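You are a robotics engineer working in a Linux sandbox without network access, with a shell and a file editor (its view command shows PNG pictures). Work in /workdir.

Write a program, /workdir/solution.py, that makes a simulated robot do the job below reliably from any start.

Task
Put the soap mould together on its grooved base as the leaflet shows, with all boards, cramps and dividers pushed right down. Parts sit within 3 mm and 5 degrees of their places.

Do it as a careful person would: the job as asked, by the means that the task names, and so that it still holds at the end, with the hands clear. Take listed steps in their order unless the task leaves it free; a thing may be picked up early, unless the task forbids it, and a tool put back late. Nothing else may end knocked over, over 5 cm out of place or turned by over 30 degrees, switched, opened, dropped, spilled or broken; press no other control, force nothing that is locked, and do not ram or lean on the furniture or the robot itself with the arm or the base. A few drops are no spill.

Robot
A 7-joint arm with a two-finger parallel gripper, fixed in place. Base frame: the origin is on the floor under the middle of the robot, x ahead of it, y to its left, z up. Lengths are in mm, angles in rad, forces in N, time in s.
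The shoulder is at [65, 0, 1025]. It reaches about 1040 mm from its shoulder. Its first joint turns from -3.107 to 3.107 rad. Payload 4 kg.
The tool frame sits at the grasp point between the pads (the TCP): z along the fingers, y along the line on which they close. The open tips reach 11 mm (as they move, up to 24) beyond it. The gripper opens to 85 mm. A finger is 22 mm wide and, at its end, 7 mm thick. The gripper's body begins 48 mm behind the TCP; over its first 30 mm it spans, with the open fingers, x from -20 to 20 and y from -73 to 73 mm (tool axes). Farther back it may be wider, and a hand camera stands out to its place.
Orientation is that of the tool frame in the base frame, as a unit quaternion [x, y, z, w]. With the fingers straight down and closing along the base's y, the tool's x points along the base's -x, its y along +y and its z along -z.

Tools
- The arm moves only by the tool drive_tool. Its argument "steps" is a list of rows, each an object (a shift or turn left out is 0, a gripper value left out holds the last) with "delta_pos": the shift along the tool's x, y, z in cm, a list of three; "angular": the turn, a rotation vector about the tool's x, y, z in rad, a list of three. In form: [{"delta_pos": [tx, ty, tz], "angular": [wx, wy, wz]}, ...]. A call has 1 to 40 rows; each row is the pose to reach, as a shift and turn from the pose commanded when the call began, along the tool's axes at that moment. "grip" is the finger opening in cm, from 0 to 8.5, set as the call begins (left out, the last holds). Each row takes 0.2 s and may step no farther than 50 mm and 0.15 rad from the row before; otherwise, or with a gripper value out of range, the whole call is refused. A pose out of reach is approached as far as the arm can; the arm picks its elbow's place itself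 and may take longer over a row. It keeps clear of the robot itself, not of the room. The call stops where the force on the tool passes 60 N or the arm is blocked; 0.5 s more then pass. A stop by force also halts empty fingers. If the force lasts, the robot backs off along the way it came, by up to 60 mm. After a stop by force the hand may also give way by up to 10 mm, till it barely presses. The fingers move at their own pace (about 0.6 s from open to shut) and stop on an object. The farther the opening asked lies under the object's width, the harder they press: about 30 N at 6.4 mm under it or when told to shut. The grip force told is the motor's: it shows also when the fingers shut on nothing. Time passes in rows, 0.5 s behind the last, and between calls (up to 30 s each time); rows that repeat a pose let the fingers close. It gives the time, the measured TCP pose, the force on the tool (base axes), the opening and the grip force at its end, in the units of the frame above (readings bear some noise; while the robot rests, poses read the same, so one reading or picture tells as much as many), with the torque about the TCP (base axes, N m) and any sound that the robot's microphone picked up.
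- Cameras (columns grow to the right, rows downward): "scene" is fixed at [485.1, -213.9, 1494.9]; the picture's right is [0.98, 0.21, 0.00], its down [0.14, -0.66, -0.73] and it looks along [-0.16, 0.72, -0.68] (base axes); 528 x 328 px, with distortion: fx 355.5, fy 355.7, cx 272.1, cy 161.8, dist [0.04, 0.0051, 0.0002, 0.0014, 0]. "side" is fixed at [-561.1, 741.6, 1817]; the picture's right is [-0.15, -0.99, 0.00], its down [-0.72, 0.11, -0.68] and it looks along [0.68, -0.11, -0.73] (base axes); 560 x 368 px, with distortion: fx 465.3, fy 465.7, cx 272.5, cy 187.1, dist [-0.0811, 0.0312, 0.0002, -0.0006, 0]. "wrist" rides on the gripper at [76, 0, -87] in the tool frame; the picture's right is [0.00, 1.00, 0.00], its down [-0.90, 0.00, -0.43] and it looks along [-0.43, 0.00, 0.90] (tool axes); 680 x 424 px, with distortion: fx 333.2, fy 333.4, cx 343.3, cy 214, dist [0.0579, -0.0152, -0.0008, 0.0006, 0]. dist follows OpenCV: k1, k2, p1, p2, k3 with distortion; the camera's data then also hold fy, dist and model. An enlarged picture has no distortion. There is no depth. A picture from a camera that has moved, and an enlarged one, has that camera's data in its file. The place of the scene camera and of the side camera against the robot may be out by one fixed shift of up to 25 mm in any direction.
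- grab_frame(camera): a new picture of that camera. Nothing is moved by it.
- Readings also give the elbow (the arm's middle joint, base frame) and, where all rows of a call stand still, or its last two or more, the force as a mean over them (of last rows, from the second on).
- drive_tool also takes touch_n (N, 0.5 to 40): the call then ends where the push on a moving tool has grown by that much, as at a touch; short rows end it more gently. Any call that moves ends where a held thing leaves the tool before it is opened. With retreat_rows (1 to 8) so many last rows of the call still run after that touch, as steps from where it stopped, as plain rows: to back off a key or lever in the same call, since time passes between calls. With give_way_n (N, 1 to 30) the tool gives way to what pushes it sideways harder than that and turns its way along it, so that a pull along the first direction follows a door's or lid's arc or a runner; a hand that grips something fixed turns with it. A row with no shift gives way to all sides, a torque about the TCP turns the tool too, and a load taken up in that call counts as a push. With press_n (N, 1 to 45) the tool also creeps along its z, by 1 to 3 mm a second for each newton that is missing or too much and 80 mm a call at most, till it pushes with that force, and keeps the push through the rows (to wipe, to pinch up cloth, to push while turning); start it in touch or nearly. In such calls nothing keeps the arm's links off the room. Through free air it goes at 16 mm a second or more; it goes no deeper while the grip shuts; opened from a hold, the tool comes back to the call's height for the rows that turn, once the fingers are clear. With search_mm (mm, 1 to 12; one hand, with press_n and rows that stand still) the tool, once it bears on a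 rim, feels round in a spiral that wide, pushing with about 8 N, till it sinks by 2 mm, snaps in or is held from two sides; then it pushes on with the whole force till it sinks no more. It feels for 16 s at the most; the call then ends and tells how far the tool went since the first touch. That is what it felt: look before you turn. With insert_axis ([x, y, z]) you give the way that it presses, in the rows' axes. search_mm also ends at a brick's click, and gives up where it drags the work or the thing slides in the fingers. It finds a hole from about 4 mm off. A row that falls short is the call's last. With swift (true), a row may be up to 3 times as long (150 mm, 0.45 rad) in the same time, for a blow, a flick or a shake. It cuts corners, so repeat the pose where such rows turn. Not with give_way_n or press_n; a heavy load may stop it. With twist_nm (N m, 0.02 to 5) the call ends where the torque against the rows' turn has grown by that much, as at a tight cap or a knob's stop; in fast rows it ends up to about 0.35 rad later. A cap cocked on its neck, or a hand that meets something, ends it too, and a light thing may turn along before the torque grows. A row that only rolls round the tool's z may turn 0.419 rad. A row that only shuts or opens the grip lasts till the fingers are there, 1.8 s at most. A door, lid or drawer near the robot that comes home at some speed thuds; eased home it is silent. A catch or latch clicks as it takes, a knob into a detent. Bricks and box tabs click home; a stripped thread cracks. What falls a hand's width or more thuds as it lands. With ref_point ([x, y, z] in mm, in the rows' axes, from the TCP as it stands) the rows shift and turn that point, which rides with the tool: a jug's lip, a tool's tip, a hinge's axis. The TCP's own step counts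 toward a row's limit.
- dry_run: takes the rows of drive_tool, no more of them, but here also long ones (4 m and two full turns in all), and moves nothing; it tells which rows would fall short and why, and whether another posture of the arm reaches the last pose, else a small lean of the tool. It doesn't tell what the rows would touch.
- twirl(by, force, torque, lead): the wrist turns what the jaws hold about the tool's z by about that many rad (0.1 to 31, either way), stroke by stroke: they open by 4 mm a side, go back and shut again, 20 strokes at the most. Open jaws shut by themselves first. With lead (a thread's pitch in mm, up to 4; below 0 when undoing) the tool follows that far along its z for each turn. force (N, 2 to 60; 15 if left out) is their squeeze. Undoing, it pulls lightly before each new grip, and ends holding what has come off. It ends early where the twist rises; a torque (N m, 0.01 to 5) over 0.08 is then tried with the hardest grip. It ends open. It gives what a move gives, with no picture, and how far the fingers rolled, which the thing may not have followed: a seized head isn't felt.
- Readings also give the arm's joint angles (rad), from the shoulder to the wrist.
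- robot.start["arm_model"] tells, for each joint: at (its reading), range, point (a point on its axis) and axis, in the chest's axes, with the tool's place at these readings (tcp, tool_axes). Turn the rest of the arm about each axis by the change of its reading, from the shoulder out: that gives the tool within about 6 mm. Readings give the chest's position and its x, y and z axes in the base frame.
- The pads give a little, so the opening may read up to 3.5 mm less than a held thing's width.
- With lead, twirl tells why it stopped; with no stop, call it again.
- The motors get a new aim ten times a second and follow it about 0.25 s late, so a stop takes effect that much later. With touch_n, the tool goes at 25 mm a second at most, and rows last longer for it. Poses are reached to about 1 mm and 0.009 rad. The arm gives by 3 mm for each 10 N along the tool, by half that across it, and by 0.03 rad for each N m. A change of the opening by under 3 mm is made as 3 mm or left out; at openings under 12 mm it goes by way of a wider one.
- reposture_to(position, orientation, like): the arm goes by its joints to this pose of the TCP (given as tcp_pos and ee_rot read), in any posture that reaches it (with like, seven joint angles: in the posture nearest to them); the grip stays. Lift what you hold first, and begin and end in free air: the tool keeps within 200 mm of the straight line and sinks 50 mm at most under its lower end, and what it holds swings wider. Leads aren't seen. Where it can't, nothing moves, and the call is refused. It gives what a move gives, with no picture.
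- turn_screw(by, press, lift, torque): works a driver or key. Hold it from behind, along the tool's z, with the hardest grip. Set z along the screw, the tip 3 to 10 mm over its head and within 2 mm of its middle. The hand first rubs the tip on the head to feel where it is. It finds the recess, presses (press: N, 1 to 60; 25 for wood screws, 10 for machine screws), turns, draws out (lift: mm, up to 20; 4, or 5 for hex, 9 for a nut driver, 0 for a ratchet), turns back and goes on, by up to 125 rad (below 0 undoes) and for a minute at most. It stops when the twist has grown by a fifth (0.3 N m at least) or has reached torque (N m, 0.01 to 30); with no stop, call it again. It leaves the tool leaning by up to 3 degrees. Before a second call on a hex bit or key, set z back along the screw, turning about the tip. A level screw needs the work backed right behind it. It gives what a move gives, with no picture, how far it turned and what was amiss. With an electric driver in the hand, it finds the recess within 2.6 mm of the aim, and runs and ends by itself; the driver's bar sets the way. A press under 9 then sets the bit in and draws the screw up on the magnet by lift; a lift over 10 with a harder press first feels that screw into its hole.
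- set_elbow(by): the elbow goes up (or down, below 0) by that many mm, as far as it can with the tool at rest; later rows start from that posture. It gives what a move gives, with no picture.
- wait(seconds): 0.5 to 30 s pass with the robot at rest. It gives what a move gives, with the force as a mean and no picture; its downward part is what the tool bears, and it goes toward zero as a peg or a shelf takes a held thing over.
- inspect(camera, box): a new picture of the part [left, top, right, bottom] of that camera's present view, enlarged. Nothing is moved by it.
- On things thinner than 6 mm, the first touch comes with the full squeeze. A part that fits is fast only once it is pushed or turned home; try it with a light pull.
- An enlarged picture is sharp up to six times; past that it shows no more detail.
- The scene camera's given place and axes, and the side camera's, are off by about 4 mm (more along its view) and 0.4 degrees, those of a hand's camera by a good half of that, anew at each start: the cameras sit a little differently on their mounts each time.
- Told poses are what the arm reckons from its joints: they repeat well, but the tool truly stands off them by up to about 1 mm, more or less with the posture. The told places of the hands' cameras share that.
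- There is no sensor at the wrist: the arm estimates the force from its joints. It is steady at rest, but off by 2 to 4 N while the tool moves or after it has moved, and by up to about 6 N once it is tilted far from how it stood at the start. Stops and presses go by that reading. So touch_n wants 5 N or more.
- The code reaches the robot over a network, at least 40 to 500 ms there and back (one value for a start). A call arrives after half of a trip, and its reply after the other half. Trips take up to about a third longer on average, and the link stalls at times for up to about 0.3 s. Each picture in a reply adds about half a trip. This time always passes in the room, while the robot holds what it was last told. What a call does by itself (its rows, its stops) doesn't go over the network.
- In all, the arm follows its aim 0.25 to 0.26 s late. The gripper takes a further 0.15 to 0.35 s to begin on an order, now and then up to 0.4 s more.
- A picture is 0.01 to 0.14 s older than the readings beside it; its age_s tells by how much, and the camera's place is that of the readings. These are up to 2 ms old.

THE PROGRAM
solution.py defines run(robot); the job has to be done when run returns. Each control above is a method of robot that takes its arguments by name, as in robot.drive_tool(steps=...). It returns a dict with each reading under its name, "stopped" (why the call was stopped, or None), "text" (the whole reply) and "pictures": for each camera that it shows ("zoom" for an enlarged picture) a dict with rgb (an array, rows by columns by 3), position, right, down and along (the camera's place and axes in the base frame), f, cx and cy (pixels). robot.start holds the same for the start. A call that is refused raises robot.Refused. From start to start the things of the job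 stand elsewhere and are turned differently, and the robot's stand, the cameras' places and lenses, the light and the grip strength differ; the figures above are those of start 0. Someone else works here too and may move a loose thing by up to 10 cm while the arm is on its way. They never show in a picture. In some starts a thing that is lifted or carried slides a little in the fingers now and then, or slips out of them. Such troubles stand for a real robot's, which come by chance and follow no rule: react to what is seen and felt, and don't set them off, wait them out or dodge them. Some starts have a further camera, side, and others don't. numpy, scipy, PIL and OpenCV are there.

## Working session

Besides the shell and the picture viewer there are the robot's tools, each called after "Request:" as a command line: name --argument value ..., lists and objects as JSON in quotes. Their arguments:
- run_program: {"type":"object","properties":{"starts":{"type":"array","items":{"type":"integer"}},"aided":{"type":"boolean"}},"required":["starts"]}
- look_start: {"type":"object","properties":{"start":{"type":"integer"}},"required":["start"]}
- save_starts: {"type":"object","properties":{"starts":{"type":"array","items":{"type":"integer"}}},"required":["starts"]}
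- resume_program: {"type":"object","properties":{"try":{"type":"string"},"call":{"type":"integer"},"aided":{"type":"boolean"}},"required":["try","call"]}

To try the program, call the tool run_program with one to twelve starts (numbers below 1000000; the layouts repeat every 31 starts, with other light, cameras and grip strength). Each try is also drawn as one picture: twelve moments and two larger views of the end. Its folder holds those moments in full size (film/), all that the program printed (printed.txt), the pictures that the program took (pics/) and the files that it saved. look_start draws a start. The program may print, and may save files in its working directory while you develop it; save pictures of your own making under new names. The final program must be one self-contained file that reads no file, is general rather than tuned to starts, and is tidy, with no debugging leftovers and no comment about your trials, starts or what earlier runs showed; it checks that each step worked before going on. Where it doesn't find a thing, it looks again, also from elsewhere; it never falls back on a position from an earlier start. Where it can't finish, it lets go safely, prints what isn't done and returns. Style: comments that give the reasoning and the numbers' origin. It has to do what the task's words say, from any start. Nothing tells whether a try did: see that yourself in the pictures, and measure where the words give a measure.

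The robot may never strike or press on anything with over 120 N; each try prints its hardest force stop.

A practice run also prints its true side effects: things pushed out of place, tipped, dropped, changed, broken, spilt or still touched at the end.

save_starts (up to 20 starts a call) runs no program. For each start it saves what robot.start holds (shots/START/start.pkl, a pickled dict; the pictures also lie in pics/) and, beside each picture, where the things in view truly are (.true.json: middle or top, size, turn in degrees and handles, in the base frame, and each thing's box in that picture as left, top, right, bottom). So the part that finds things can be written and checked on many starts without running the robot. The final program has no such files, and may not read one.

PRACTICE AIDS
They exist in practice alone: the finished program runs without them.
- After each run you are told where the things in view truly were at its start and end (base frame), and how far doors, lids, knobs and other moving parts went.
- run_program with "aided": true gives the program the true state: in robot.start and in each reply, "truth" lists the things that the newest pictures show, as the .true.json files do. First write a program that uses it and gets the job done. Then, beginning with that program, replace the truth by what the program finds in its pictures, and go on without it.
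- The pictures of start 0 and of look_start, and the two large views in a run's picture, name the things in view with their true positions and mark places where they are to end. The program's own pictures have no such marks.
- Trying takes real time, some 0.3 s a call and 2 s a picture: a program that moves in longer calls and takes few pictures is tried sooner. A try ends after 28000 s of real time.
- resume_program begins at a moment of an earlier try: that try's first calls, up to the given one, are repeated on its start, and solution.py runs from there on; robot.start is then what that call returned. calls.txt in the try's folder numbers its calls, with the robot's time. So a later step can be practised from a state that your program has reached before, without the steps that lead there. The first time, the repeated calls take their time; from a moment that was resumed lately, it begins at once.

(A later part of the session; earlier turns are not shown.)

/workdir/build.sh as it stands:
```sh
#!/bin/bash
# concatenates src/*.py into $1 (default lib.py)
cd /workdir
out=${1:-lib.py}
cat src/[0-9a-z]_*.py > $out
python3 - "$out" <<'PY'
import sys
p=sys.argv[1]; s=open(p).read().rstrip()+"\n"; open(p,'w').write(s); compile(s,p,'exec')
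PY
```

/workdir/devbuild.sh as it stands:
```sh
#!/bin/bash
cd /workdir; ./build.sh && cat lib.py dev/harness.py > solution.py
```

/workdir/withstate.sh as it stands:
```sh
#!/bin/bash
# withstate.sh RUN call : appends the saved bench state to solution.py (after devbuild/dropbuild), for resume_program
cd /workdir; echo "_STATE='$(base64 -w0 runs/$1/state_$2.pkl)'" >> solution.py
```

```bash
cd /workdir && ./devbuild.sh && ./withstate.sh 050_start179 132 && wc -l solution.py && cat src/h_job.py
```

```text
2240 solution.py
# ---------------------------------------------------------------------------------------------
# The job
# ---------------------------------------------------------------------------------------------

HEADROOM = 40.0     # mm between what travels and what stands; a held part may sag by 25 of them
HOVER = 3.0         # mm; a part's foot over a gate while it is lined up
GENTLE = 6.0        # N; the lightest touch that stands out from the error in the arm's force
TOUCH = 10.0        # N; one that is well over that error
PUSH = 25.0         # N; the most that one stroke may add
PRESS = 45.0        # N; the stiffest fits need that much
ATTEMPTS = 15       # fresh starts after trouble: more than one for each of the ten parts
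RIGHT_DOWN = 1.8    # mm; the task allows 3, and heights are seen to about 1


class Fitting:
    """Brings the held part down into its seat, by sight and by touch.

    The joints have 1 mm of play, and their eased edges take a part from about 1.3 mm off. A
    corner that catches turns the part between the pads before the arm feels it, so the part
    passes each gate in a short stroke with a look behind it.
    """

    def __init__(self, bench, seat, grasp):
        self.bench, self.arm, self.part, self.seat = bench, bench.arm, bench.held, seat
        self.roll = grasp.roll_at(self.arm, seat.aim(bench.base, seat.gates[0] + 8))
        self.bias = np.eye(4)

    def see(self):
        views = self.bench.look_at(self.part)
        self.bench.see_held(views)
        self.bench.see_mould(views)

    def aim(self, z):
        """The part's pose with its foot at height z. A cramp's legs would wedge in the notches,
        so they go over the sides 4 mm beside them."""
        aside = 4 * (self.seat.shape is CRAMP and z > self.seat.gates[1] + 8)
        return self.seat.aim(self.bench.base, z) @ self.bias @ shift(y=aside) @ turn(x=self.roll)

    def heights(self):
        return carry(inverse(self.bench.base.pose) @ self.part.pose, self.part.shape.feet)[:, 2]

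    def line_up(self, z):
        """Each move ends up to a millimetre off at the corners, so it takes turns of moving and
        looking till one falls well. The drag of a joint bends the arm aside by a millimetre more,
        so a part that drags is lined up with the push kept on."""
        feet, trim, limit = self.part.shape.feet, np.zeros(6), np.array(spread(1.0, 0.006))
        bend = self.arm.aim @ inverse(self.arm.pose) if self.arm.lag > 1.5 else np.eye(4)
        for turns in range(10):
            miss = inverse(self.aim(z)) @ self.part.pose
            if (abs(carry(miss, feet) - feet) < np.multiply((0.35, 0.4, 1.2), 1 + 0.13 * turns)).all():
                return
            if turns:
                trim = np.clip(trim + 0.6 * difference(miss, np.eye(4)) * (1, 1, 1, 0, 1, 1), -limit, limit)
            # Rocking the part a little about its foot makes the arm's steps fall differently.
            rock = turn(x=0.006 * np.sin(2.4 * turns))
            self.arm.straight(bend @ self.bench.tool_for(self.aim(z) @ offset(trim) @ rock), 12)
            if turns % 5 == 0:
                self.see()
            else:
                self.bench.look()

    def stroke(self, z):
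        """Straight down, just as the part is lined up."""
        self.arm.straight(shift(z=z - self.heights().mean()) @ self.arm.aim, 4, PUSH)

    def sink(self, z, lag=np.inf):
        """Tells whether the part got down to height z. One that drags is held up by a share of
        each stroke, and so gets more of them, as long as it stays level and within that lag."""
        for _ in range(4 if self.part.shape in DIVIDERS else 1):
            self.stroke(z)
            self.see()
            if self.heights().max() < z + 2.5 or np.ptp(self.heights()) > 3.5 or self.arm.lag > lag:
                break
        return self.heights().max() < z + 4

    def pass_gate(self, gate):
        arm, through = self.arm, max(gate - 8, self.seat.release)
        z = back = gate + HOVER
        lag, inward, away = np.inf, 0.0, 0.0
        if gate < self.seat.gates[0]:
            # The part drags by now. Lifted, it would take others along; pushed, it drifts off from the robot.
            if self.heights().mean() > z:
                self.sink(z)
            z, back, lag = self.heights().mean(), gate + 0.5, arm.lag
            inward = -np.cos(heading(self.part.pose) - arm.polar(arm.pose)[0])
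        self.bias = shift(0.25 * inward)
        for tries, across in enumerate((0, 0.8, -0.8, 0, 0), 1):
            self.line_up(z)
            self.bias = np.eye(4)
            if self.part.shape is CRAMP and gate < RIM:
                # It gets one try at the notches, as lifting it would pull the sides out of their grooves.
                return self.stroke(self.seat.release)
            tool = self.bench.tool_for(self.aim(through))
            if clearance(Hand(arm.opening), tool, obstacles(self.bench.mould, tool[:3, 3])) < -1.5:
                raise Trouble(f"the {self.part.shape.name} has slid too deep between the fingers")
            if self.sink(through, lag + 4 * tries):
                return
            # Lifting frees a corner that has caught. Each time that it does, the part keeps farther from it.
            step = np.clip(np.diff(self.heights())[0] / 4, -0.7, 0.7)
            away = step + 0.7 * away * (away * step > 0)
            self.bias = shift(0.6 * inward + away, across)
            arm.straight(shift(z=arm.lag + 2) @ arm.aim, 4)
            z = back
        raise Trouble(f"the {self.part.shape.name} doesn't go down")

    def insert(self):
        self.see()
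        for gate in self.seat.gates:
            if self.heights().max() > gate - 4 or self.part.shape is SIDE:
                self.pass_gate(gate)
        if self.seat.release < self.seat.gates[-1] - 8:
            self.stroke(self.seat.release - 4)


class Job:
    def __init__(self, robot):
        self.arm = Arm(robot)
        self.steps = leaflet()
        self.bench = Bench(self.arm, sum(self.steps, []))
        self.grasp = None       # on a part that has been found to be held and may have been lifted
        self.trouble = None     # the latest

    def travel(self, goal, opening=None):
        """Draws the hand up slowly out of where it is, and goes over all things to the goal."""
        arm, bench = self.arm, self.bench
        lead = arm.line(shift(z=30) @ arm.aim, 10.5)
        stops = [lead[-1], goal]
        if max(stop[2, 2] for stop in stops) > -np.cos(0.7):
            # From one steep lean to another the wrist might flip, so the hand is righted in between.
            stops[1:1] = [arm.from_polar(*arm.polar(stop)[:4]) for stop in stops]
        points = carry(inverse(bench.hand.value), bench.held.corners) if bench.held else [(0, 0, Hand(0).tip)]
        hang = max(tool[2, 3] - carry(tool, points)[:, 2].min() for tool in arm.route(lead[-1], stops))
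        stops = [shift(z=max(bench.highest + HEADROOM + hang - stop[2, 3], 0)) @ stop for stop in stops]
        if bench.held:
            arm.swing(*stops, goal, lead=lead)
        else:
            arm.swing(stops[0], lead=lead)
            arm.untwist()
            arm.swing(*stops[1:], goal, opening=opening)

    def pick(self, part, grasp):
        arm, bench = self.arm, self.bench

        def tool(off):
            return grasp.drawn_out(part.pose, off) @ grasp.at_pick(arm, part.pose)[0]

        bench.failed.append(tool(0))
        if bench.straddled(part):
            arm.straight(tool(0), 4)
        else:
            self.travel(shift(z=50) @ tool(grasp.depth + 22), grasp.at_pick(arm, part.pose)[1])
            bench.see_part(part)
            arm.swing(tool(grasp.depth + 8))
            bench.see_part(part)
            if arm.straight(tool(0), 4, TOUCH) and difference(arm.pose, tool(0))[2] > 2 + 0.3 * grasp.depth:
                raise Trouble(f"the fingers met something beside the {part.shape.name}")
            bench.see_part(part)
        arm.set_opening(0)
        bench.take(part, grasp)
        bench.see_held(bench.look_at(part))
        bench.failed.pop()
        self.grasp = grasp

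    def let_go(self):
        """Opens the fingers on a part that rests on something, and tells where it does."""
        arm, bench = self.arm, self.bench
        arm.ease_off()
        bench.look()
        part, bench.held, self.grasp = bench.held, None, None
        bench.loose.append(bench.lay(part, part.pose))
        arm.set_opening(max(arm.opening, bench.span) + 1 + 2 * GAP)
        return part

    def draw_back(self):
        self.arm.straight(self.arm.aim @ shift(z=-45), 8)

    def set_down(self, place, anyhow=False):
        """Lowers the held part into a pose till it touches, and lets go."""
        arm, bench, part = self.arm, self.bench, self.bench.held
        over = shift(z=bench.level + OVERHEAD - carry(place, part.shape.corners)[:, 2].min()) @ place
        self.travel(bench.tool_for(over))
        for _ in range(2):
            with contextlib.suppress(*[Trouble] * anyhow):
                bench.see_held(bench.look_at(part))
                arm.straight(bench.tool_for(over), 12)
        if not (arm.straight(shift(z=8 - OVERHEAD) @ arm.aim, 5, TOUCH)
                or arm.straight(shift(z=-40) @ arm.aim, 1.5, GENTLE)):
            raise Trouble(f"the {part.shape.name} doesn't touch the bench")
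        if arm.empty:
            raise Trouble(f"the {part.shape.name} is not in the fingers")
        self.let_go()
        # A divider is too thin to stand alone, so the open fingers stay by it and change their hold there.
        if not (part.shape in DIVIDERS and part.upright):
            self.draw_back()

    def put(self, seat):
        arm, bench = self.arm, self.bench
        entered = seat.takes(bench.base, bench.held)
        fitting = Fitting(bench, seat, self.grasp)
        if not entered:
            self.travel(bench.tool_for(fitting.aim(seat.gates[0] + HEADROOM)))
        fitting.insert()
        part = self.let_go()
        if seat.release > seat.floor:
            self.press(seat, part)
        else:
            bench.settle(seat, part)
            arm.straight(shift(z=70) @ arm.aim, 12)

    def pointing(self, point, yaw):
        """The tool's pose with the tips of the shut fingers at a point."""
        tool = shift(*point) @ turn(z=yaw) @ DOWN @ shift(z=-Hand(0).tip)
        return self.arm.lean(tool, shift(*point) @ turn(z=self.arm.polar(tool)[0] + np.pi / 2))[1] @ tool

    def drag(self, part, path):
        """Sets the shut fingers on a lying part, over its middle so that it doesn't tip, and draws
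        it along: their rubber holds it better than the bench does."""
        arm = self.arm
        middle = carry(part.pose, (0, 0, part.shape.height - part.shape.core.height / 2))
        tool = self.pointing(middle + (0, 0, 45), arm.polar(shift(*middle) @ DOWN)[0])
        self.travel(tool, 0)
        if arm.straight(shift(z=-60) @ arm.aim, 2, GENTLE):
            rows = [arm.within_reach(shift(*way) @ arm.aim) for way in path]
            arm.drive(rows, press_n=TOUCH, insert_axis=(-arm.aim[2, :3]).tolist())
        self.draw_back()

    def press(self, seat, part, toward=0.0):
        """Pushes a part right down with the tips of the shut fingers, set aslant on its top at
        some share of the way from its middle toward its end."""
        arm, x = self.arm, toward * part.shape.length / 2
        if part.shape not in TIGHT:     # between the dividers, which stand 15 mm over a board
            x = np.copysign(30 if abs(x) < 65 else 100, x)
        over = carry(part.pose, (x, 0, part.shape.height + 12))
        self.bench.settle(seat, part)
        tool = self.pointing(over, heading(arm.pose) - 0.5 * np.sign(arm.joints[6]))
        if arm.pose[2, 3] < tool[2, 3]:
            arm.straight(shift(z=tool[2, 3] - arm.pose[2, 3]) @ arm.aim, 10)
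        arm.swing(tool, opening=0)
        way = over[2] - part.pose[2, 3] - part.shape.height
        arm.straight(shift(z=-way - GIVE * PRESS) @ arm.aim, 5, touch=40)
        arm.straight(shift(z=30) @ tool, 15)

    def square_up(self, seat):
        """Pinches the top of a short divider, midway between the long one and the nearer side,
        which swivels it square in its slot."""
        arm, bench = self.arm, self.bench

        def tool(z):
            place = seat.aim(bench.base, z)
            place = max(place, place @ HALF_TURN, key=lambda way: np.cos(heading(way) - bench.bearing))
            return self.pointing(carry(place, (-SHORT.length / 4, 0, 0)), heading(place))

        opening = 25        # enough for one that is turned by 10 degrees
        self.travel(tool(RIM + 30), opening)
        bench.see_mould(bench.look_at(seat.part))
        if not arm.straight(tool(RIM + 4), 4, TOUCH):
            arm.set_opening(0)
            arm.set_opening(opening)
        self.draw_back()

    def inspect(self, seats, closely=False):
        """Sees that the parts in these seats are right down and square, and mends any that isn't.
        One that doesn't show from where the hand is gets a close look from both sides."""
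        bench = self.bench
        for tries in itertools.count():
            views = (bench.look_round if closely else bench.look_at)(*[seat.part for seat in seats])
            bench.see_mould(views)
            proud = {seat: bench.see_seated(views, seat) for seat in seats}
            for seat in seats:
                seat.checked = proud[seat].max() < RIGHT_DOWN and not seat.askew(bench.base)
            seat = max(seats, key=lambda seat: (not seat.checked, proud[seat].max()))
            if seat.checked:
                return
            ends, unseen = proud[seat], np.isinf(proud[seat]).all()
            if tries == 3 + len(seats) or unseen and closely:
                break
            if unseen:
                closely = True
            elif ends.max() > RIGHT_DOWN:
                self.press(seat, seat.part, 0.7 * np.clip((ends[0] - ends[1]) / ends.max(), -1, 1))
            else:
                self.square_up(seat)
        if ends.max() > 5:      # the shallowest joint is 7 mm deep: the part rests beside it and has to be taken again
            bench.loose.append(bench.lay(seat.part, seat.part.pose))
            seat.part = None
        raise Trouble(f"the {seat.shape.name} is not rightly in its place")

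    def turn_up(self, part):
        """Brings a fallen part a step nearer to standing."""
        bench, middle = self.bench, part.corners.mean(0)
        cost, grasp, place = choose_turn(bench, part, HOPELESS)
        if cost > AWKWARD and (path := choose_drag(bench, part, cost)):
            self.drag(part, path)
            bench.survey()
            if any(np.linalg.norm(other.corners.mean(0) - middle) < 4 for other in bench.loose):
                raise Trouble(f"the {part.shape.name} can't be drawn along")
        elif grasp:
            self.pick(part, grasp)
            self.set_down(place)
        else:
            raise Trouble(f"the {part.shape.name} lies where it can't be taken")

    def advance(self, seats):
        """Does the next thing toward filling these seats."""
        bench, shape = self.bench, seats[0].shape
        if not (parts := bench.next_parts(shape)):
            raise Trouble(f"a {shape.name} is not to be found")
        part, seat = parts[0], bench.seat_under(parts[0])
        if not (part.upright and part.shape is shape):
            return self.turn_up(part)
        foot = carry(inverse(bench.base.pose) @ part.pose, shape.feet)[:, 2].max()
        # With 1 mm of play in a groove 7 mm deep, a side wedges at a lean of 0.14 rad. No push from above rights it.
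        wedged = shape is SIDE and abs(part.pose[2, 1]) > 0.07
        if seat and foot < seat.gates[-1] - 2 and not wedged:
            self.press(seat, part)
        else:
            seat, part, grasp, seat.place = choose(bench, [seat] if seat else seats, parts)
            self.pick(part, grasp)
            self.put(seat)
        self.inspect([seat])

    def assemble(self):
        """Always works at the first of the leaflet's steps that isn't seen to be done."""
        bench, moves = self.bench, []
        bench.survey()
        while left := [step for step in self.steps if not all(seat.checked for seat in step)]:
            step, shape = left[0], left[0][0].shape
            moves.append(shape)
            if moves.count(shape) > 5 * len(step):      # enough for every part to be set up first
                raise Trouble(f"a {shape.name} can't be set up")
            if unchecked := [seat for seat in step if seat.part and not seat.checked]:
                self.inspect(unchecked, closely=True)
            else:
                self.advance(bench.open_seats(shape))
        self.inspect(bench.seats, closely=True)

    def free_hand(self):
        """Leaves a held part where it rests or sticks; one that hangs free is set down."""
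        arm, bench = self.arm, self.bench
        arm.drive([arm.aim] * 3)        # fingers that have just lost a part need that long to shut
        if arm.empty:
            bench.held = self.grasp = None
        if bench.held:
            bench.look()
            if self.grasp and not bench.seat_under(bench.held):
                self.grasp.tool = bench.tool_for(np.eye(4))
                _, found, place = choose_rest(bench, bench.held, [(0, self.grasp)], HOPELESS, on_end=AWKWARD)
                return self.set_down(place if found else bench.held.pose, anyhow=True)
            self.let_go()
        self.draw_back()

    def withdraw(self):
        self.arm.swing(shift(z=100) @ self.arm.pose)

    def succeeds(self, *actions):
        try:
            for action in actions:
                action()
        except (Trouble, self.arm.robot.Refused) as trouble:
            self.trouble = trouble
            return False
        return True

    def work(self):
        """After any trouble the hand is freed, and the job is taken up from a fresh survey."""
        again = (self.succeeds(self.free_hand, self.assemble) for _ in range(ATTEMPTS))
        if not (self.succeeds(self.assemble) or any(again)):
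            any(self.succeeds(self.free_hand) for _ in range(3))
            left = [seat.shape.name for seat in self.bench.seats if not seat.part]
            print(f"The mould is not finished: {self.trouble}. Parts not in place: {', '.join(left) or 'none'}.")
        self.succeeds(self.withdraw)


def run(robot):
    Job(robot).work()
```

Request:
resume_program --try "050_start179" --call 132

```text
start 179: the program ran to its end; ended at 860 s after 563 calls; force stops 0; side effects: none; picture: runs/051_start179/film.png
truly, at the start (base frame, mm): grooved mould base middle [593.0, 86.0, 746.0], turned -88.0 degrees; long mould side middle [633.0, 298.0, 766.0], turned 0.0 degrees; short mould end middle [412.0, 515.0, 763.0], turned 58.0 degrees; dark wooden cramp middle [424.0, -58.0, 757.0], turned -33.0 degrees; long mould side middle [517.0, 358.0, 766.0], turned 4.0 degrees; short mould end middle [526.0, 503.0, 763.0], turned 44.0 degrees; dark wooden cramp middle [436.0, 224.0, 757.0], turned 6.0 degrees; long white divider middle [519.0, -186.0, 778.0], turned -11.0 degrees; short white divider middle [510.0, -230.0, 778.0], turned -101.0 degrees; short white divider middle [501.0, -274.0, 778.0], turned -101.0 degrees; short white divider middle [493.0, -318.0, 778.0], turned -101.0 degrees
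truly, at the end (base frame, mm): grooved mould base middle [593.0, 86.0, 746.0], turned -88.0 degrees; long mould side middle [531.0, 84.0, 781.0], turned -88.0 degrees; short mould end middle [598.0, -37.0, 785.0], turned 92.0 degrees; dark wooden cramp middle [599.0, -61.0, 802.0], turned -88.0 degrees; long mould side middle [655.0, 88.0, 781.0], turned 92.0 degrees; short mould end middle [588.0, 209.0, 785.0], turned -88.0 degrees; dark wooden cramp middle [587.0, 233.0, 802.0], turned 92.0 degrees; long white divider middle [593.0, 87.0, 792.0], turned -88.0 degrees; short white divider middle [591.0, 145.0, 792.0], turned -88.0 degrees; short white divider middle [593.0, 87.0, 792.0], turned -88.0 degrees; short white divider middle [596.0, 27.0, 792.0], turned -88.0 degrees; divider holder middle [506.0, -252.0, 750.0], turned -101.0 degrees; leaflet middle [846.0, 65.0, 868.0], turned -88.0 degrees
real 828 s ['114:down0', '116:row 5: held thing left tool; commanded p', '162:down0', '188:down2', '189:row 27: held thing left tool; commanded ']
```

```bash
cd /workdir && cat lg.sh && ls runs/051_start179 && cat runs/051_start179/printed.txt | head -30 && W=170 ./lg.sh 051_start179 0 70
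```

```text
#!/bin/bash
# lg.sh run from to [all]: compact log
if [ -z "$4" ]; then f='track.*True'; else f='^$'; fi
awk -v a=$2 -v b=$3 '$1>=a && $1<=b' /workdir/runs/$1/log.txt | grep -v "$f" | sed -E 's/ M \[[^]]*\]//; s/\.00//g; s/: the force on the tool changed.*//; s/ +/ /g; s/-0([] |])/0\1/g' | cut -c1-${W:-150}
calls.txt
film
film.png
log.txt
pics
printed.txt
rec.pkl
solution.py
state_118.pkl
state_191.pkl
state_2.pkl
real 828 s ['114:down0', '116:row 5: held thing left tool; commanded p', '162:down0', '188:down2', '189:row 27: held thing left tool; commanded ']
 3 197.0 drive [4.55 0.84 -142.22|0 0 0]x7 F [2.0 -0.1 2.1] w 26.4 
 4 200.1 drive [-296.73 16.97 -39.42|248 379 -995]x12 F [1.9 -1.5 0.4] w 26.9 
 6 202.6 drive [-46.41 201.08 -21.37|-215 0 451]x8 F [1.3 -0.2 1.3] w 26.9 
 8 205.2 drive [-46.41 200.88 -23.19|-220 1 451]x8 F [-0.1 0.1 0.7] w 26.9 
 10 207.7 drive [-46.41 201.07 -22.13|-215 0 451]x8 F [0.6 0.1 2.4] w 26.9 
 12 210.4 drive [207.60 0 98.87|0 0 0]x9 F [-1.6 -0.1 0.9] w 26.9 
 14 213.6 drive [-71.39 -311.74 -34.71|215 0 -451]x11 F [-0.1 0.5 -0.2] w 26.4 
 16 216.7 drive [-71.82 -311.63 -34.25|215 0 -451]x11 F [2.7 -1.2 0.7] w 26.9 
 18 219.8 drive [-71.92 -311.63 -34.25|215 0 -451]x11 F [1.4 -2.1 1.7] w 26.9 
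 20 240.0 drive [-132.60 55.93 47.57|-44 0 91]x7 F [-0.2 0.4 0.4] w 26.9 
 23 243.0 drive [-40.67 217.58 -19.18|-174 0 365]x9 F [1.8 0.1 2.8] w 26.9 
 26 243.0 EXAMINE short end True [547.8 420.4 742.8] up [-0. -1. 0.] miss None
 27 248.2 drive [-202.37 -111.10 -96.51|140 0 -293]x10 F [0.8 -0.8 0.6] w 26.9 
 30 251.0 drive [-53.77 194.59 -25.64|-256 0 536]x8 F [0.4 -0.5 1.4] w 26.9 
 33 251.0 EXAMINE cramp True [436.6 224.3 757.7] up [-0. 0.01 1. ] miss None
 34 255.8 drive [149.03 -63.22 71.05|53 0 -111]x8 F [0.6 1.1 0.3] w 26.9 
 37 258.7 drive [-42.18 214.70 -20.67|-185 0 387]x9 F [0.5 0.4 1.0] w 26.9 
 40 258.7 EXAMINE long side True [660.1 89.6 782.1] up [0. 0.16 0.99] miss None
 40 258.7 SURVEY level 736.1 mount [-0.33 -1.89 4.42|-2 -1 -1] [('base', [593.0, 87.0, 736.0], -88), ('long divider', [520.0, -185.0, 744.0], -11), ('cramp', [425.0, -57.
 41 263.8 drive [-161.06 -191.51 -76.81|222 0 -465]x10 F [1.7 -0.8 1.1] w 26.9 
 44 266.5 drive [-50.35 200.87 -23.55|-234 0 490]x8 F [-0.1 -0.8 -0.4] w 26.9 
 47 266.5 proud long side [0.1 0.7] 0.82 
 47 266.5 PICK long side [655.7 89.4 751.1] x 40 pitch 0 depth 30 roll 0
 48 269.6 drive [12.91 0 -27.08|0 0 0]x6 F [0.4 1.0 1.5] w 26.9 
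 49 274.3 drive [146.07 -186.61 177.01|500 -466 -1651]x20 {'grip': 2.5} F [1.7 -0.2 0.9] w 26.9 
 52 276.5 drive [0.18 7 62.25|3 -2 2]x5 F [0.6 -0.9 1.7] w 26.4 
 55 279.7 drive [0.30 0.57 39.17|6 1 -1]x10 {'touch_n': 10.0} F [0.4 -0.2 1.3] w 26.9 
 58 282.3 drive [0 0 0|0 0 0]x4 {'grip': 0.0} F [0.2 -1.2 1.3] w 14.1 
 60 282.3 PUT long side [0.0 62.0 15.0]
 63 284.8 drive [-0.57 -10.69 -8.16|-172 1 4]x3 F [-0.2 -0.6 0.2] w 14.1 
 66 286.2 drive [0.02 -0.08 -8.98|4 -6 -2]x1 F [0.1 0.8 -0.9] w 14.1 
 67 286.2 lined 25 x -0.2 y 0.2 -0.1 z 0.2 0.5
 68 287.8 drive [0.04 0.03 10.35|0 0 0]x3 {'touch_n': 25.0} F [0.5 -0.5 -0.1] w 14.1 
 70 287.8 sunk 15 x 0.1 y -0.1 -0.0 z 0.2 0.3 lag 0.0 
```

View /workdir/runs/051_start179/film.png

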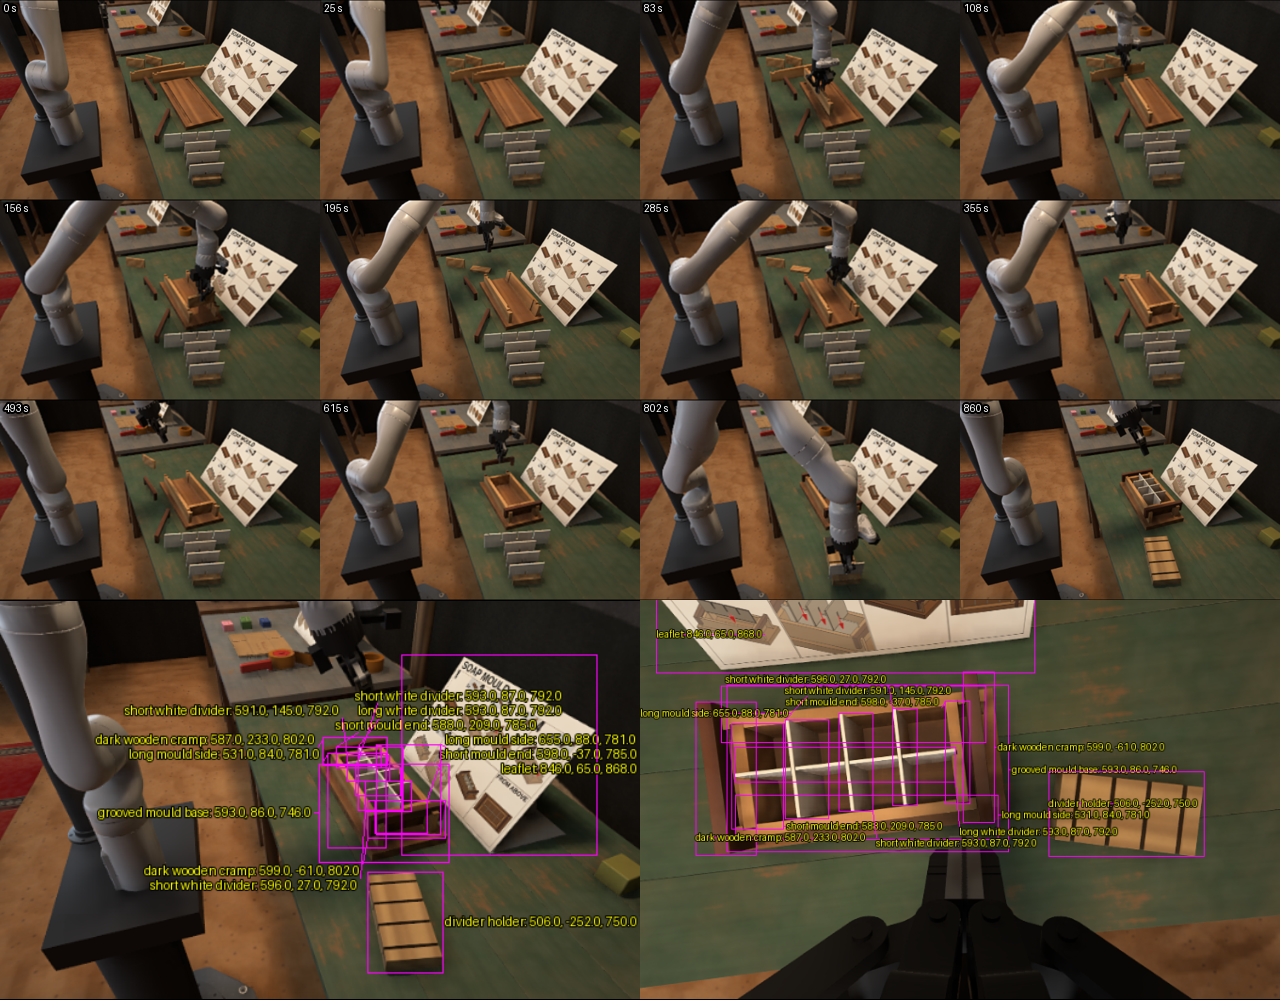

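```bash
cd /workdir && cp -r src bak/src_051 && ./build.sh solution.py && wc solution.py && awk 'length>120' solution.py | wc -l && grep -n -i -E "print\(|open\(|pickle|truth|debug|trial|start [0-9]|earlier|todo" solution.py; sed -n 1,480p solution.py
```

```text
  2132  13643 110235 solution.py
0
2127:            print(f"The mould is not finished: {self.trouble}. Parts not in place: {', '.join(left) or 'none'}.")
"""Puts the soap mould together on its grooved base, in the leaflet's order: the two long sides,
the two ends, the two cramps, the long divider and the three short ones.

The kit's shapes are known, and every place comes from fitting their edges to pictures. The hand's
camera surveys the bench. Each part is then taken by its top, measured as it sits between the
fingers, lined up against its neighbours as they really sit, lowered in short strokes, and pressed
till it is seen to be right down and square. Whatever goes otherwise raises Trouble: the hand is
freed, the bench is surveyed anew, a part that has fallen is set up again, and the job goes on.
"""

import contextlib
import copy
import functools
import itertools

import cv2
import numpy as np
from scipy import ndimage
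from scipy.spatial import cKDTree
from scipy.spatial.transform import Rotation


# ---------------------------------------------------------------------------------------------
# Poses: 4 x 4 matrices, in mm and rad
# ---------------------------------------------------------------------------------------------

def pose(axes, place):
    out = np.eye(4)
    out[:3, :3], out[:3, 3] = axes, place
    return out


def shift(x=0.0, y=0.0, z=0.0):
    return pose(np.eye(3), (x, y, z))


def turn(x=0.0, y=0.0, z=0.0):
    return pose(cv2.Rodrigues(np.array([x, y, z], float))[0], 0.0)


def offset(six):
    """The pose for a shift and a rotation vector; `difference` is its inverse."""
    return shift(*six[:3]) @ turn(*six[3:])


def inverse(a):
    return pose(a[:3, :3].T, -a[:3, :3].T @ a[:3, 3])


def difference(a, b):
    """Shift and rotation vector that lead from pose a to pose b, in a's axes."""
    step = inverse(a) @ b
    return np.r_[step[:3, 3], Rotation.from_matrix(step[:3, :3]).as_rotvec()]


def carry(a, points):
    return np.asarray(points) @ a[:3, :3].T + a[:3, 3]


def heading(a):
    return np.arctan2(a[1, 0], a[0, 0])


def wrap(angle):
    return (angle + np.pi) % (2 * np.pi) - np.pi


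HALF_TURN = turn(z=np.pi)


# ---------------------------------------------------------------------------------------------
# The kit
# ---------------------------------------------------------------------------------------------

ALL = (-999.0, 999.0)


def around(middle, width):
    return middle - width / 2, middle + width / 2


class Shape:
    """A block with square cuts, each given by its ranges in x, y and z.

    The origin is the middle of the underside; x runs along the block, y across it and z up.
    A board that is grooved on one face has that face toward +y.
    """

    def __init__(self, name, size, cuts=(), one_sided=False):
        self.name, self.one_sided = name, one_sided
        self.core = self        # the block, from the top down, that fingers can hold
        self.length, self.width, self.height = size
        limits = [around(0, self.length), around(0, self.width), (0, self.height)]
        planes = [np.unique(np.clip([limits[a]] + [cut[a] for cut in cuts], *limits[a]))
                  for a in range(3)]
        middles = [(p[1:] + p[:-1]) / 2 for p in planes]
        solid = np.ones([len(m) for m in middles], bool)
        for cut in cuts:
            solid[np.ix_(*[(m > low) & (m < high) for m, (low, high) in zip(middles, cut)])] = False
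        self.corners = np.array(list(itertools.product(*limits)))
        self.middle = self.corners.mean(0)
        self.feet = np.outer((1, -1), (self.length / 2, 0, 0))
        self.edges = np.array(list(self._creases(planes, solid)))
        self.boxes = np.array(list(self._boxes(planes, solid)))
        self.outline = np.concatenate([np.linspace(a, b, 2 + int(np.linalg.norm(b - a) / 4))
                                       for a, b in self.edges])

    def landmarks(self):
        """A few points on the longer edges, with the edges' directions and the outer faces that
        they lie in, and a few points inside the shape."""
        points, along = [], []
        for first, last in self.edges[np.ptp(self.edges, axis=1).max(1) > 30]:
            count = int(np.ceil(np.sqrt(np.linalg.norm(last - first) / 6)))
            points += list(np.linspace(first, last, 2 * count + 1)[1::2])
            along += [last - first] * count
        points = np.array(points)
        outward = np.isclose(points, self.corners[-1]) * 1.0 - np.isclose(points, self.corners[0])
        inside = self.middle + lattice(x=(0.42, 0.21), z=(0.3, 0.3))[:, :3] * (self.length, 0, self.height)
        return points, np.array(along), outward, inside[[clearance(self, np.eye(4), [p]) <= 0 for p in inside]]

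    @staticmethod
    def _creases(planes, solid):
        """A line of the grid is an edge where one or three of the four cells round it are solid."""
        for a, b, c in ((0, 1, 2), (1, 2, 0), (2, 0, 1)):
            cells = np.pad(solid, 1).transpose(a, b, c)
            for j, k in itertools.product(range(len(planes[b])), range(len(planes[c]))):
                creased = cells[:, j:j + 2, k:k + 2].sum((1, 2)) % 2
                for run in np.flatnonzero(np.diff(creased)).reshape(-1, 2):
                    edge = np.empty((2, 3))
                    edge[:, a], edge[:, b], edge[:, c] = planes[a][run], planes[b][j], planes[c][k]
                    yield edge

    @staticmethod
    def _boxes(planes, solid):
        """A few boxes, each as large as it can be, that fill the shape."""
        solid = np.pad(solid, 1)
        left = solid.copy()
        while left.any():
            box = np.argwhere(left)[0] + [[0], [1]]
            for step in np.eye(6, dtype=int).reshape(6, 2, 3) * [[-1], [1]]:
                while solid[tuple(map(slice, *box + step))].all():
                    box += step
            left[tuple(map(slice, *box))] = False
            yield [[planes[a][corner[a] - 1] for a in range(3)] for corner in box]


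# The kit's sizes, as measured in enlarged pictures. Every joint has about 1 mm of play.
SIDE_Y = 62.0           # the base's grooves, from its middle line
GROOVE_FLOOR = 15.0     # their floor, over the base's underside
END_X = 122.5           # the sides' upright grooves, from their middle
CRAMP_X = 147.0         # the sides' notches
NOTCH_FLOOR = 54.0      # their floor, over the side's underside
CRAMP_LEG = 24.0        # how far a cramp's legs reach under its bar
CRAMP_SPAN = 139.0      # the room between them
SLOT_X = (-59.0, 0.0, 59.0)               # the long divider's slots
SLOT_DEPTH = 35.0
RACK_X = (-67.5, -22.5, 22.5, 67.5)       # the holder's slots
RACK_FLOOR = 8.0

BASE = Shape("base", (360, 176, 22),
             [(around(0, 327.4), around(s * SIDE_Y, 15), (GROOVE_FLOOR, 99)) for s in (-1, 1)])
SIDE = Shape("long side", (326, 14, 62),
             [(around(s * END_X, 15), (2, 99), ALL) for s in (-1, 1)]
             + [(around(s * CRAMP_X, 17), ALL, (NOTCH_FLOOR, 99)) for s in (-1, 1)], one_sided=True)
END = Shape("short end", (119, 14, 55), [(around(0, 5), (0, 99), ALL)], one_sided=True)
CRAMP = Shape("cramp", (169, 16, 44), [(around(0, CRAMP_SPAN), ALL, (-9, CRAMP_LEG))])
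LONG = Shape("long divider", (243, 4, 70), [(around(x, 5), ALL, (SLOT_DEPTH - 0.5, 99)) for x in SLOT_X])
SHORT = Shape("short divider", (109, 4, 70), [(around(0, 5), ALL, (-9, SLOT_DEPTH + 0.5))])
HOLDER = Shape("holder", (180, 90, 30), [(around(x, 5), ALL, (RACK_FLOOR, 99)) for x in RACK_X])
CRAMP.core = Shape("bar of a cramp", (CRAMP.length, CRAMP.width, CRAMP.height - CRAMP_LEG))
DIVIDERS = (LONG, SHORT)
TIGHT = (CRAMP, LONG, SHORT)    # these drag in their joints with 5 to 20 N, both in and out

LIMB = Shape("upper arm or forearm", (100, 100, 460))
PAD = Shape("finger pad", (22, 6.5, 37.5))
TIP_RADIUS = 4.0        # the corners of its tip are rounded, so the edges across them aren't there
PAD.edges = PAD.edges[(PAD.edges[:, 0, 2] == 0) | (PAD.edges[:, 0, 1] == PAD.edges[:, 1, 1])]


class Hand:
    """The gripper at some opening, as boxes in the tool frame."""

    def __init__(self, opening):
        pad = opening / 2
        # The tips swing on an arc, from 11 mm beyond the TCP when open to 24 mm when shut.
        self.tip = 24 - 13 * (opening / 85) ** 3
        finger = np.array([[(-11, pad, self.tip - 40), (11, pad + 8, self.tip)],
                           [(-11, pad, self.tip - 50), (11, pad + 15, self.tip - 17)],
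                           [(-14, pad, self.tip - 60), (14, pad + 26, self.tip - 38)],
                           [(-20, pad, -90), (20, min(pad + 38, 73), self.tip - 48)],
                           [(-20, pad, -90), (20, min(pad + 55, 73), self.tip - 66)]])
        other = np.sort(finger * [1, -1, 1], axis=1)
        body, camera = [(-40, -45, -310), (40, 45, -70)], [(35, -48, -173), (101, 48, -100)]
        self.boxes = np.array([*finger, *other, body, camera])


# ---------------------------------------------------------------------------------------------
# Measuring: the shapes' edges are fitted to the edges in the pictures
# ---------------------------------------------------------------------------------------------

class Link:
    """An uncertain pose: its estimate, what is expected of it and the expected error per axis."""

    def __init__(self, expected, spread=()):
        self.expect(expected, spread)

    def expect(self, expected, spread):
        self.value, self.expected = expected, expected
        self.spread = np.array(spread, float)


def spread(mm, rad):
    return (mm,) * 3 + (rad,) * 3


def chained(links):
    """The pose in the base frame behind each link of a chain."""
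    return list(itertools.accumulate((link.value for link in links), np.matmul))


def clearance(shape, place, points):
    """How far the nearest of the points is from a shape at that place; below 0 if it is inside."""
    points = carry(inverse(place), points).T.copy()
    outside = np.maximum(shape.boxes[:, 0, :, None] - points, points - shape.boxes[:, 1, :, None])
    return outside.max(1).min(initial=99)


class Body:
    """A shape at the end of a chain of links, one of which is its own."""

    def __init__(self, shape, links):
        self.shape, self.links, self.link = shape, links, links[-1]

    def attach(self, links, place, error, pivot=np.eye(4)):
        """Hangs the body on another chain. Its own link then moves it in the axes of the pivot."""
        self.link = Link(place @ pivot, error)
        self.links = links + [self.link, Link(inverse(pivot))]

    @property
    def pose(self):
        return chained(self.links)[-1]

    @property
    def corners(self):
        return carry(self.pose, self.shape.corners)

    @property
    def upright(self):
        return self.pose[2, 2] > np.cos(0.4)

    def hides(self, points, eye):
        """For each point, whether this body stands between it and the eye."""
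        back = inverse(self.pose)
        points, eye = carry(back, points), carry(back, eye)
        enter, leave = 0.0, 1.0
        for axis in range(3):
            # Boxes are taken a hair smaller, so that an edge isn't hidden by its own faces.
            low, high = (self.shape.boxes[:, :, axis] + (0.03, -0.03)).T[:, :, None] - points[:, axis]
            ray = eye[axis] - points[:, axis] + 1e-9
            low, high = low / ray, high / ray
            enter = np.maximum(enter, np.minimum(low, high))
            leave = np.minimum(leave, np.maximum(low, high))
        return (enter < leave).any(0)

    def overlaps(self, other):
        """Whether the line along this body's upper half runs into the other, or its edges run deep."""
        line = np.outer(np.linspace(-0.45, 0.45, 30), (self.shape.length, 0, 0))
        line[:, 2] = 0.8 * self.shape.height
        return (clearance(other.shape, other.pose, carry(self.pose, line)) < 1.5
                or clearance(other.shape, other.pose, carry(self.pose, self.shape.outline)) < -5)


def camera_pose(picture):
    axes = np.column_stack([picture[name] for name in ("right", "down", "along")])
    return pose(Rotation.from_matrix(axes).as_matrix(), picture["position"])


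class View:
    """A picture without its distortion, and the chain of links that leads to its camera."""

    def __init__(self, picture, links, screens=()):
        self.picture, self.links = picture, links
        self.f, self.middle = picture["f"], np.array([picture["cx"], picture["cy"]])
        self.image = np.asarray(picture["rgb"], np.float32)
        self.size = np.array(self.image.shape[1::-1])
        self.valid = np.ones(self.image.shape[:2], bool)
        if "dist" in picture:
            plain = np.array([[self.f, 0, self.middle[0]], [0, self.f, self.middle[1]], [0, 0, 1]])
            lens = plain.copy()
            lens[1, 1] = picture["fy"]
            u, v = cv2.initUndistortRectifyMap(lens, np.array(picture["dist"], float), None, plain,
                                               tuple(self.size.tolist()), cv2.CV_32FC1)
            self.image = cv2.remap(self.image, u, v, cv2.INTER_CUBIC, borderMode=cv2.BORDER_REPLICATE)
            self.valid = (u >= 0) & (v >= 0) & (u <= self.size[0] - 1) & (v <= self.size[1] - 1)
        coarse = np.moveaxis(np.mgrid[2:self.size[0]:4, 2:self.size[1]:4], 0, -1)
        eye = self.pose[:3, 3]
        far, behind = eye + 3000 * self.rays(coarse.reshape(-1, 2)), np.zeros(coarse.shape[:2], np.float32)
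        for screen in screens:
            behind[screen.hides(far, eye).reshape(behind.shape)] = 1
        self.valid &= cv2.resize(behind.T, tuple(self.size.tolist())) < 0.5
        self.valid = cv2.erode(self.valid.astype(np.uint8), np.ones((9, 9)), borderValue=0) > 0

    @property
    def pose(self):
        return chained(self.links)[-1]

    def project(self, points):
        """The pixels of points in the base frame, and their depths."""
        local = carry(inverse(self.pose), points)
        depth = np.maximum(local[..., 2], 1.0)
        return self.f * local[..., :2] / depth[..., None] + self.middle, depth

    def rays(self, pixels):
        flat = (pixels - self.middle) / self.f
        return np.concatenate([flat, np.ones_like(flat[..., :1])], -1) @ self.pose[:3, :3].T

    def onto_level(self, pixels, z):
        """Where the pixels' rays meet the level plane at height z."""
        eye, rays = self.pose[:3, 3], self.rays(pixels)
        return eye + rays * (z - eye[2]) / np.minimum(rays[..., 2:], -1e-3)

    def cells(self, points):
        """The rows and columns of points; those outside fall on the picture's invalid rim."""
        pixels = np.clip(np.rint(self.project(points)[0]), 0, self.size - 1).astype(int)
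        return pixels[..., 1], pixels[..., 0]

    def frames(self, points):
        return (abs(self.project(points)[0] / self.size - 0.5) < 0.5).all(-1)

    def without(self, bodies):
        """The same view with the edges of these bodies masked."""
        known, mask = Probes(self, bodies, (), 1), self.valid.astype(np.uint8)
        pieces = known.pixels[:, None] + known.span[:, None] * [[-0.7], [0.7]]
        cv2.polylines(mask, np.rint(pieces).astype(np.int32), False, 0, 3)
        masked = copy.copy(self)
        masked.valid = mask > 0
        return masked

    def sees(self, points, bodies=()):
        """For each point, whether it is in the picture and hidden by neither hand nor bodies."""
        seen = self.valid[self.cells(points)]
        for body in bodies:
            seen[seen] = ~body.hides(points[seen], self.pose[:3, 3])
        return seen

    def colours(self, pixels):
        grid = pixels.reshape(len(pixels), -1, 2).astype(np.float32)
        out = cv2.remap(self.image, grid, None, cv2.INTER_LINEAR, borderMode=cv2.BORDER_REPLICATE)
        return out.reshape(pixels.shape[:-1] + (3,))

    def redness(self):
        """About -0.08 on the green bench, 0 on the white dividers and over 0.15 on all wood."""
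        red, green, _ = cv2.split(cv2.GaussianBlur(self.image, (0, 0), 0.8))
        return (red - green) / (red + green + 8)

    def segments(self):
        """Straight lines in brightness and in hue (dark wood differs from the bench only in hue)."""
        planes = 16 * np.sqrt(self.image[..., 0].clip(0)), 100 + 400 * self.redness
        found = [cv2.createLineSegmentDetector().detect(plane.clip(0, 255).astype(np.uint8))[0]
                 for plane in planes]
        return np.concatenate([np.zeros((0, 2, 2))]
                              + [lines.reshape(-1, 2, 2) for lines in found if lines is not None])

    def slopes(self):
        """How clearly an edge runs near each pixel (0 to 1), with its normal's angle doubled."""
        image = np.log(cv2.GaussianBlur(self.image, (0, 0), 0.7).clip(0) + 20)
        slope = cv2.Sobel(image, -1, 1, 0) / 8 + 1j * cv2.Sobel(image, -1, 0, 1) / 8
        doubled = ndimage.gaussian_filter((slope ** 2).sum(2), 1.3)
        return doubled / (abs(doubled) + 0.04 ** 2)


class Probes:
    """Short pieces of the bodies' visible edges in one view, each with the contrast across it."""

    PIECE = 12          # px; averaging along a piece brings out faint wood-on-wood edges in the grain
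    SCATTER = 0.3       # px; the error of one piece
    ROUNDING = 0.15     # mm; that of a whole edge, since the real ones are rounded by half a millimetre

    def __init__(self, view, bodies, others, reach):
        self.view, self.bodies = view, bodies
        self._lay_out(list(bodies) + list(others))
        if len(self.owner):
            self._read_contrast(reach)

    def _lay_out(self, hiders):
        view = self.view
        edges = np.concatenate([body.shape.edges for body in self.bodies])
        placed = np.concatenate([carry(body.pose, body.shape.edges) for body in self.bodies])
        owner = np.repeat(np.arange(len(self.bodies)), [len(b.shape.edges) for b in self.bodies])
        ends = view.project(placed)[0]
        count = np.linalg.norm(ends[:, 1] - ends[:, 0], axis=1) / self.PIECE
        count = np.clip(np.ceil(count), 1, 80).astype(int)
        edge = np.repeat(np.arange(len(edges)), count)
        index = np.arange(len(edge)) - np.repeat(np.cumsum(count) - count, count)

        def along(lines, part):
            share = ((index + part) / count[edge])[:, None]
            return lines[edge, 0] + (lines[edge, 1] - lines[edge, 0]) * share

        first, last = along(placed, 0.15), along(placed, 0.85)
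        span = view.project(last)[0] - view.project(first)[0]
        length = np.linalg.norm(span, axis=1)
        keep = length > 2
        keep[keep] = view.sees(first[keep], hiders)
        keep[keep] = view.sees(last[keep], hiders)
        self.points, self.edge, self.owner = along(edges, 0.5)[keep], edge[keep], owner[edge[keep]]
        self.pixels, depth = view.project(along(placed, 0.5)[keep])
        self.span, self.px_per_mm = span[keep], view.f / depth
        self.normal = self.span[:, ::-1] * [1, -1] / length[keep, None]
        # Shading shifts a whole edge alike, so a long edge doesn't count for all of its pieces.
        pieces = np.bincount(self.edge, minlength=1)[self.edge]
        self.weight = np.minimum(length[keep] / 7, 1) / (1 + pieces / 8)
        # Two edges under 2.5 px apart blur into one, which then tells little about either.
        a, b = cKDTree(self.pixels).query_pairs(self.PIECE, output_type="ndarray").T
        gap = self.pixels[a] - self.pixels[b]
        merged = ((self.edge[a] != self.edge[b])
                  & (abs((self.normal[a] * self.normal[b]).sum(1)) > 0.95)
                  & (abs((gap * self.normal[a]).sum(1)) < 2.5)
                  & (np.linalg.norm(gap, axis=1) < 1 + 0.5 * (length[keep][a] + length[keep][b])))
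        self.weight[np.r_[a[merged], b[merged]]] *= 0.25
        self.certainty = 1 / (self.SCATTER ** 2 / self.weight + pieces * (self.ROUNDING * self.px_per_mm) ** 2)

    def _read_contrast(self, reach):
        self.radius = int(np.clip(reach * np.median(self.px_per_mm), 3, 110)) + 6
        across = np.arange(-self.radius, self.radius + 1.0)
        grid = (self.pixels[:, None, None] + self.normal[:, None, None] * across[:, None, None]
                + self.span[:, None, None] * np.linspace(-0.5, 0.5, 7)[:, None])
        profile = self.view.colours(grid).mean(2)
        slope = np.linalg.norm(ndimage.gaussian_filter1d(profile, 0.8, 1, order=1), axis=2)
        # Broad slopes are soft shadows and grain. What is left is rated against the brightness
        # nearby, so that an edge in the arm's shadow counts like one in the light.
        sharp = slope - ndimage.grey_opening(slope, size=(1, 11))
        level = ndimage.uniform_filter1d(np.linalg.norm(profile, axis=2), 7, 1)
        ratio = (sharp / (1.5 + 0.02 * level)) ** 1.5
        self.contrast = ratio / (1 + ratio)
        left, mid, right = slope[:, :-2], slope[:, 1:-1], slope[:, 2:]
        peaks = np.where((mid > left) & (mid >= right), self.contrast[:, 1:-1], 0)
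        places = across[1:-1] + np.clip((right - left) / (4 * mid - 2 * (left + right) + 1e-6), -1, 1)
        best = np.argsort(-peaks, axis=1)[:, :6]
        self.peak_at = np.take_along_axis(places, best, 1)
        self.peak_contrast = np.take_along_axis(peaks, best, 1)

    def follow(self):
        """Each piece as things now stand: its place, how far it has moved across itself in the
        picture (px), and how that changes as it moves in the base frame."""
        poses = np.array([body.pose for body in self.bodies])[self.owner]
        places = np.einsum("nij,nj->ni", poses[:, :3, :3], self.points) + poses[:, :3, 3]
        pixels, depth = self.view.project(places)
        moved = ((pixels - self.pixels) * self.normal).sum(1)
        inward = -((pixels - self.view.middle) * self.normal).sum(1)
        gain = np.c_[self.view.f * self.normal, inward] / depth[:, None]
        return places, moved, gain @ self.view.pose[:3, :3].T

    def jacobian(self, links):
        places, _, gain = self.follow()
        out = np.zeros((len(places), len(links), 6))
        chains = [(body.links, self.owner == i, 1) for i, body in enumerate(self.bodies)]
        for chain, rows, sign in chains + [(self.view.links, self.owner >= 0, -1)]:
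            for link, at in zip(chain, chained(chain)):
                if link in links:
                    lever = np.cross(places[rows] - at[:3, 3], gain[rows])
                    out[rows, links.index(link)] += sign * np.c_[gain[rows] @ at[:3, :3],
                                                                 lever @ at[:3, :3]]
        return out.reshape(len(places), -1)

    def match(self, mm):
        """For each piece, the way to the likeliest edge within about that many mm, and its trust."""
        misses = self.peak_at - self.follow()[1][:, None]
        width = np.maximum(mm * self.px_per_mm, 0.8)[:, None]
        trust = self.peak_contrast * np.exp(-0.5 * (misses / width) ** 2)
        best = np.arange(len(misses)), trust.argmax(1)
        return misses[best], trust[best]


def probe(views, bodies, others, reach):
    sets = (Probes(view, bodies, others, reach) for view in views)
```

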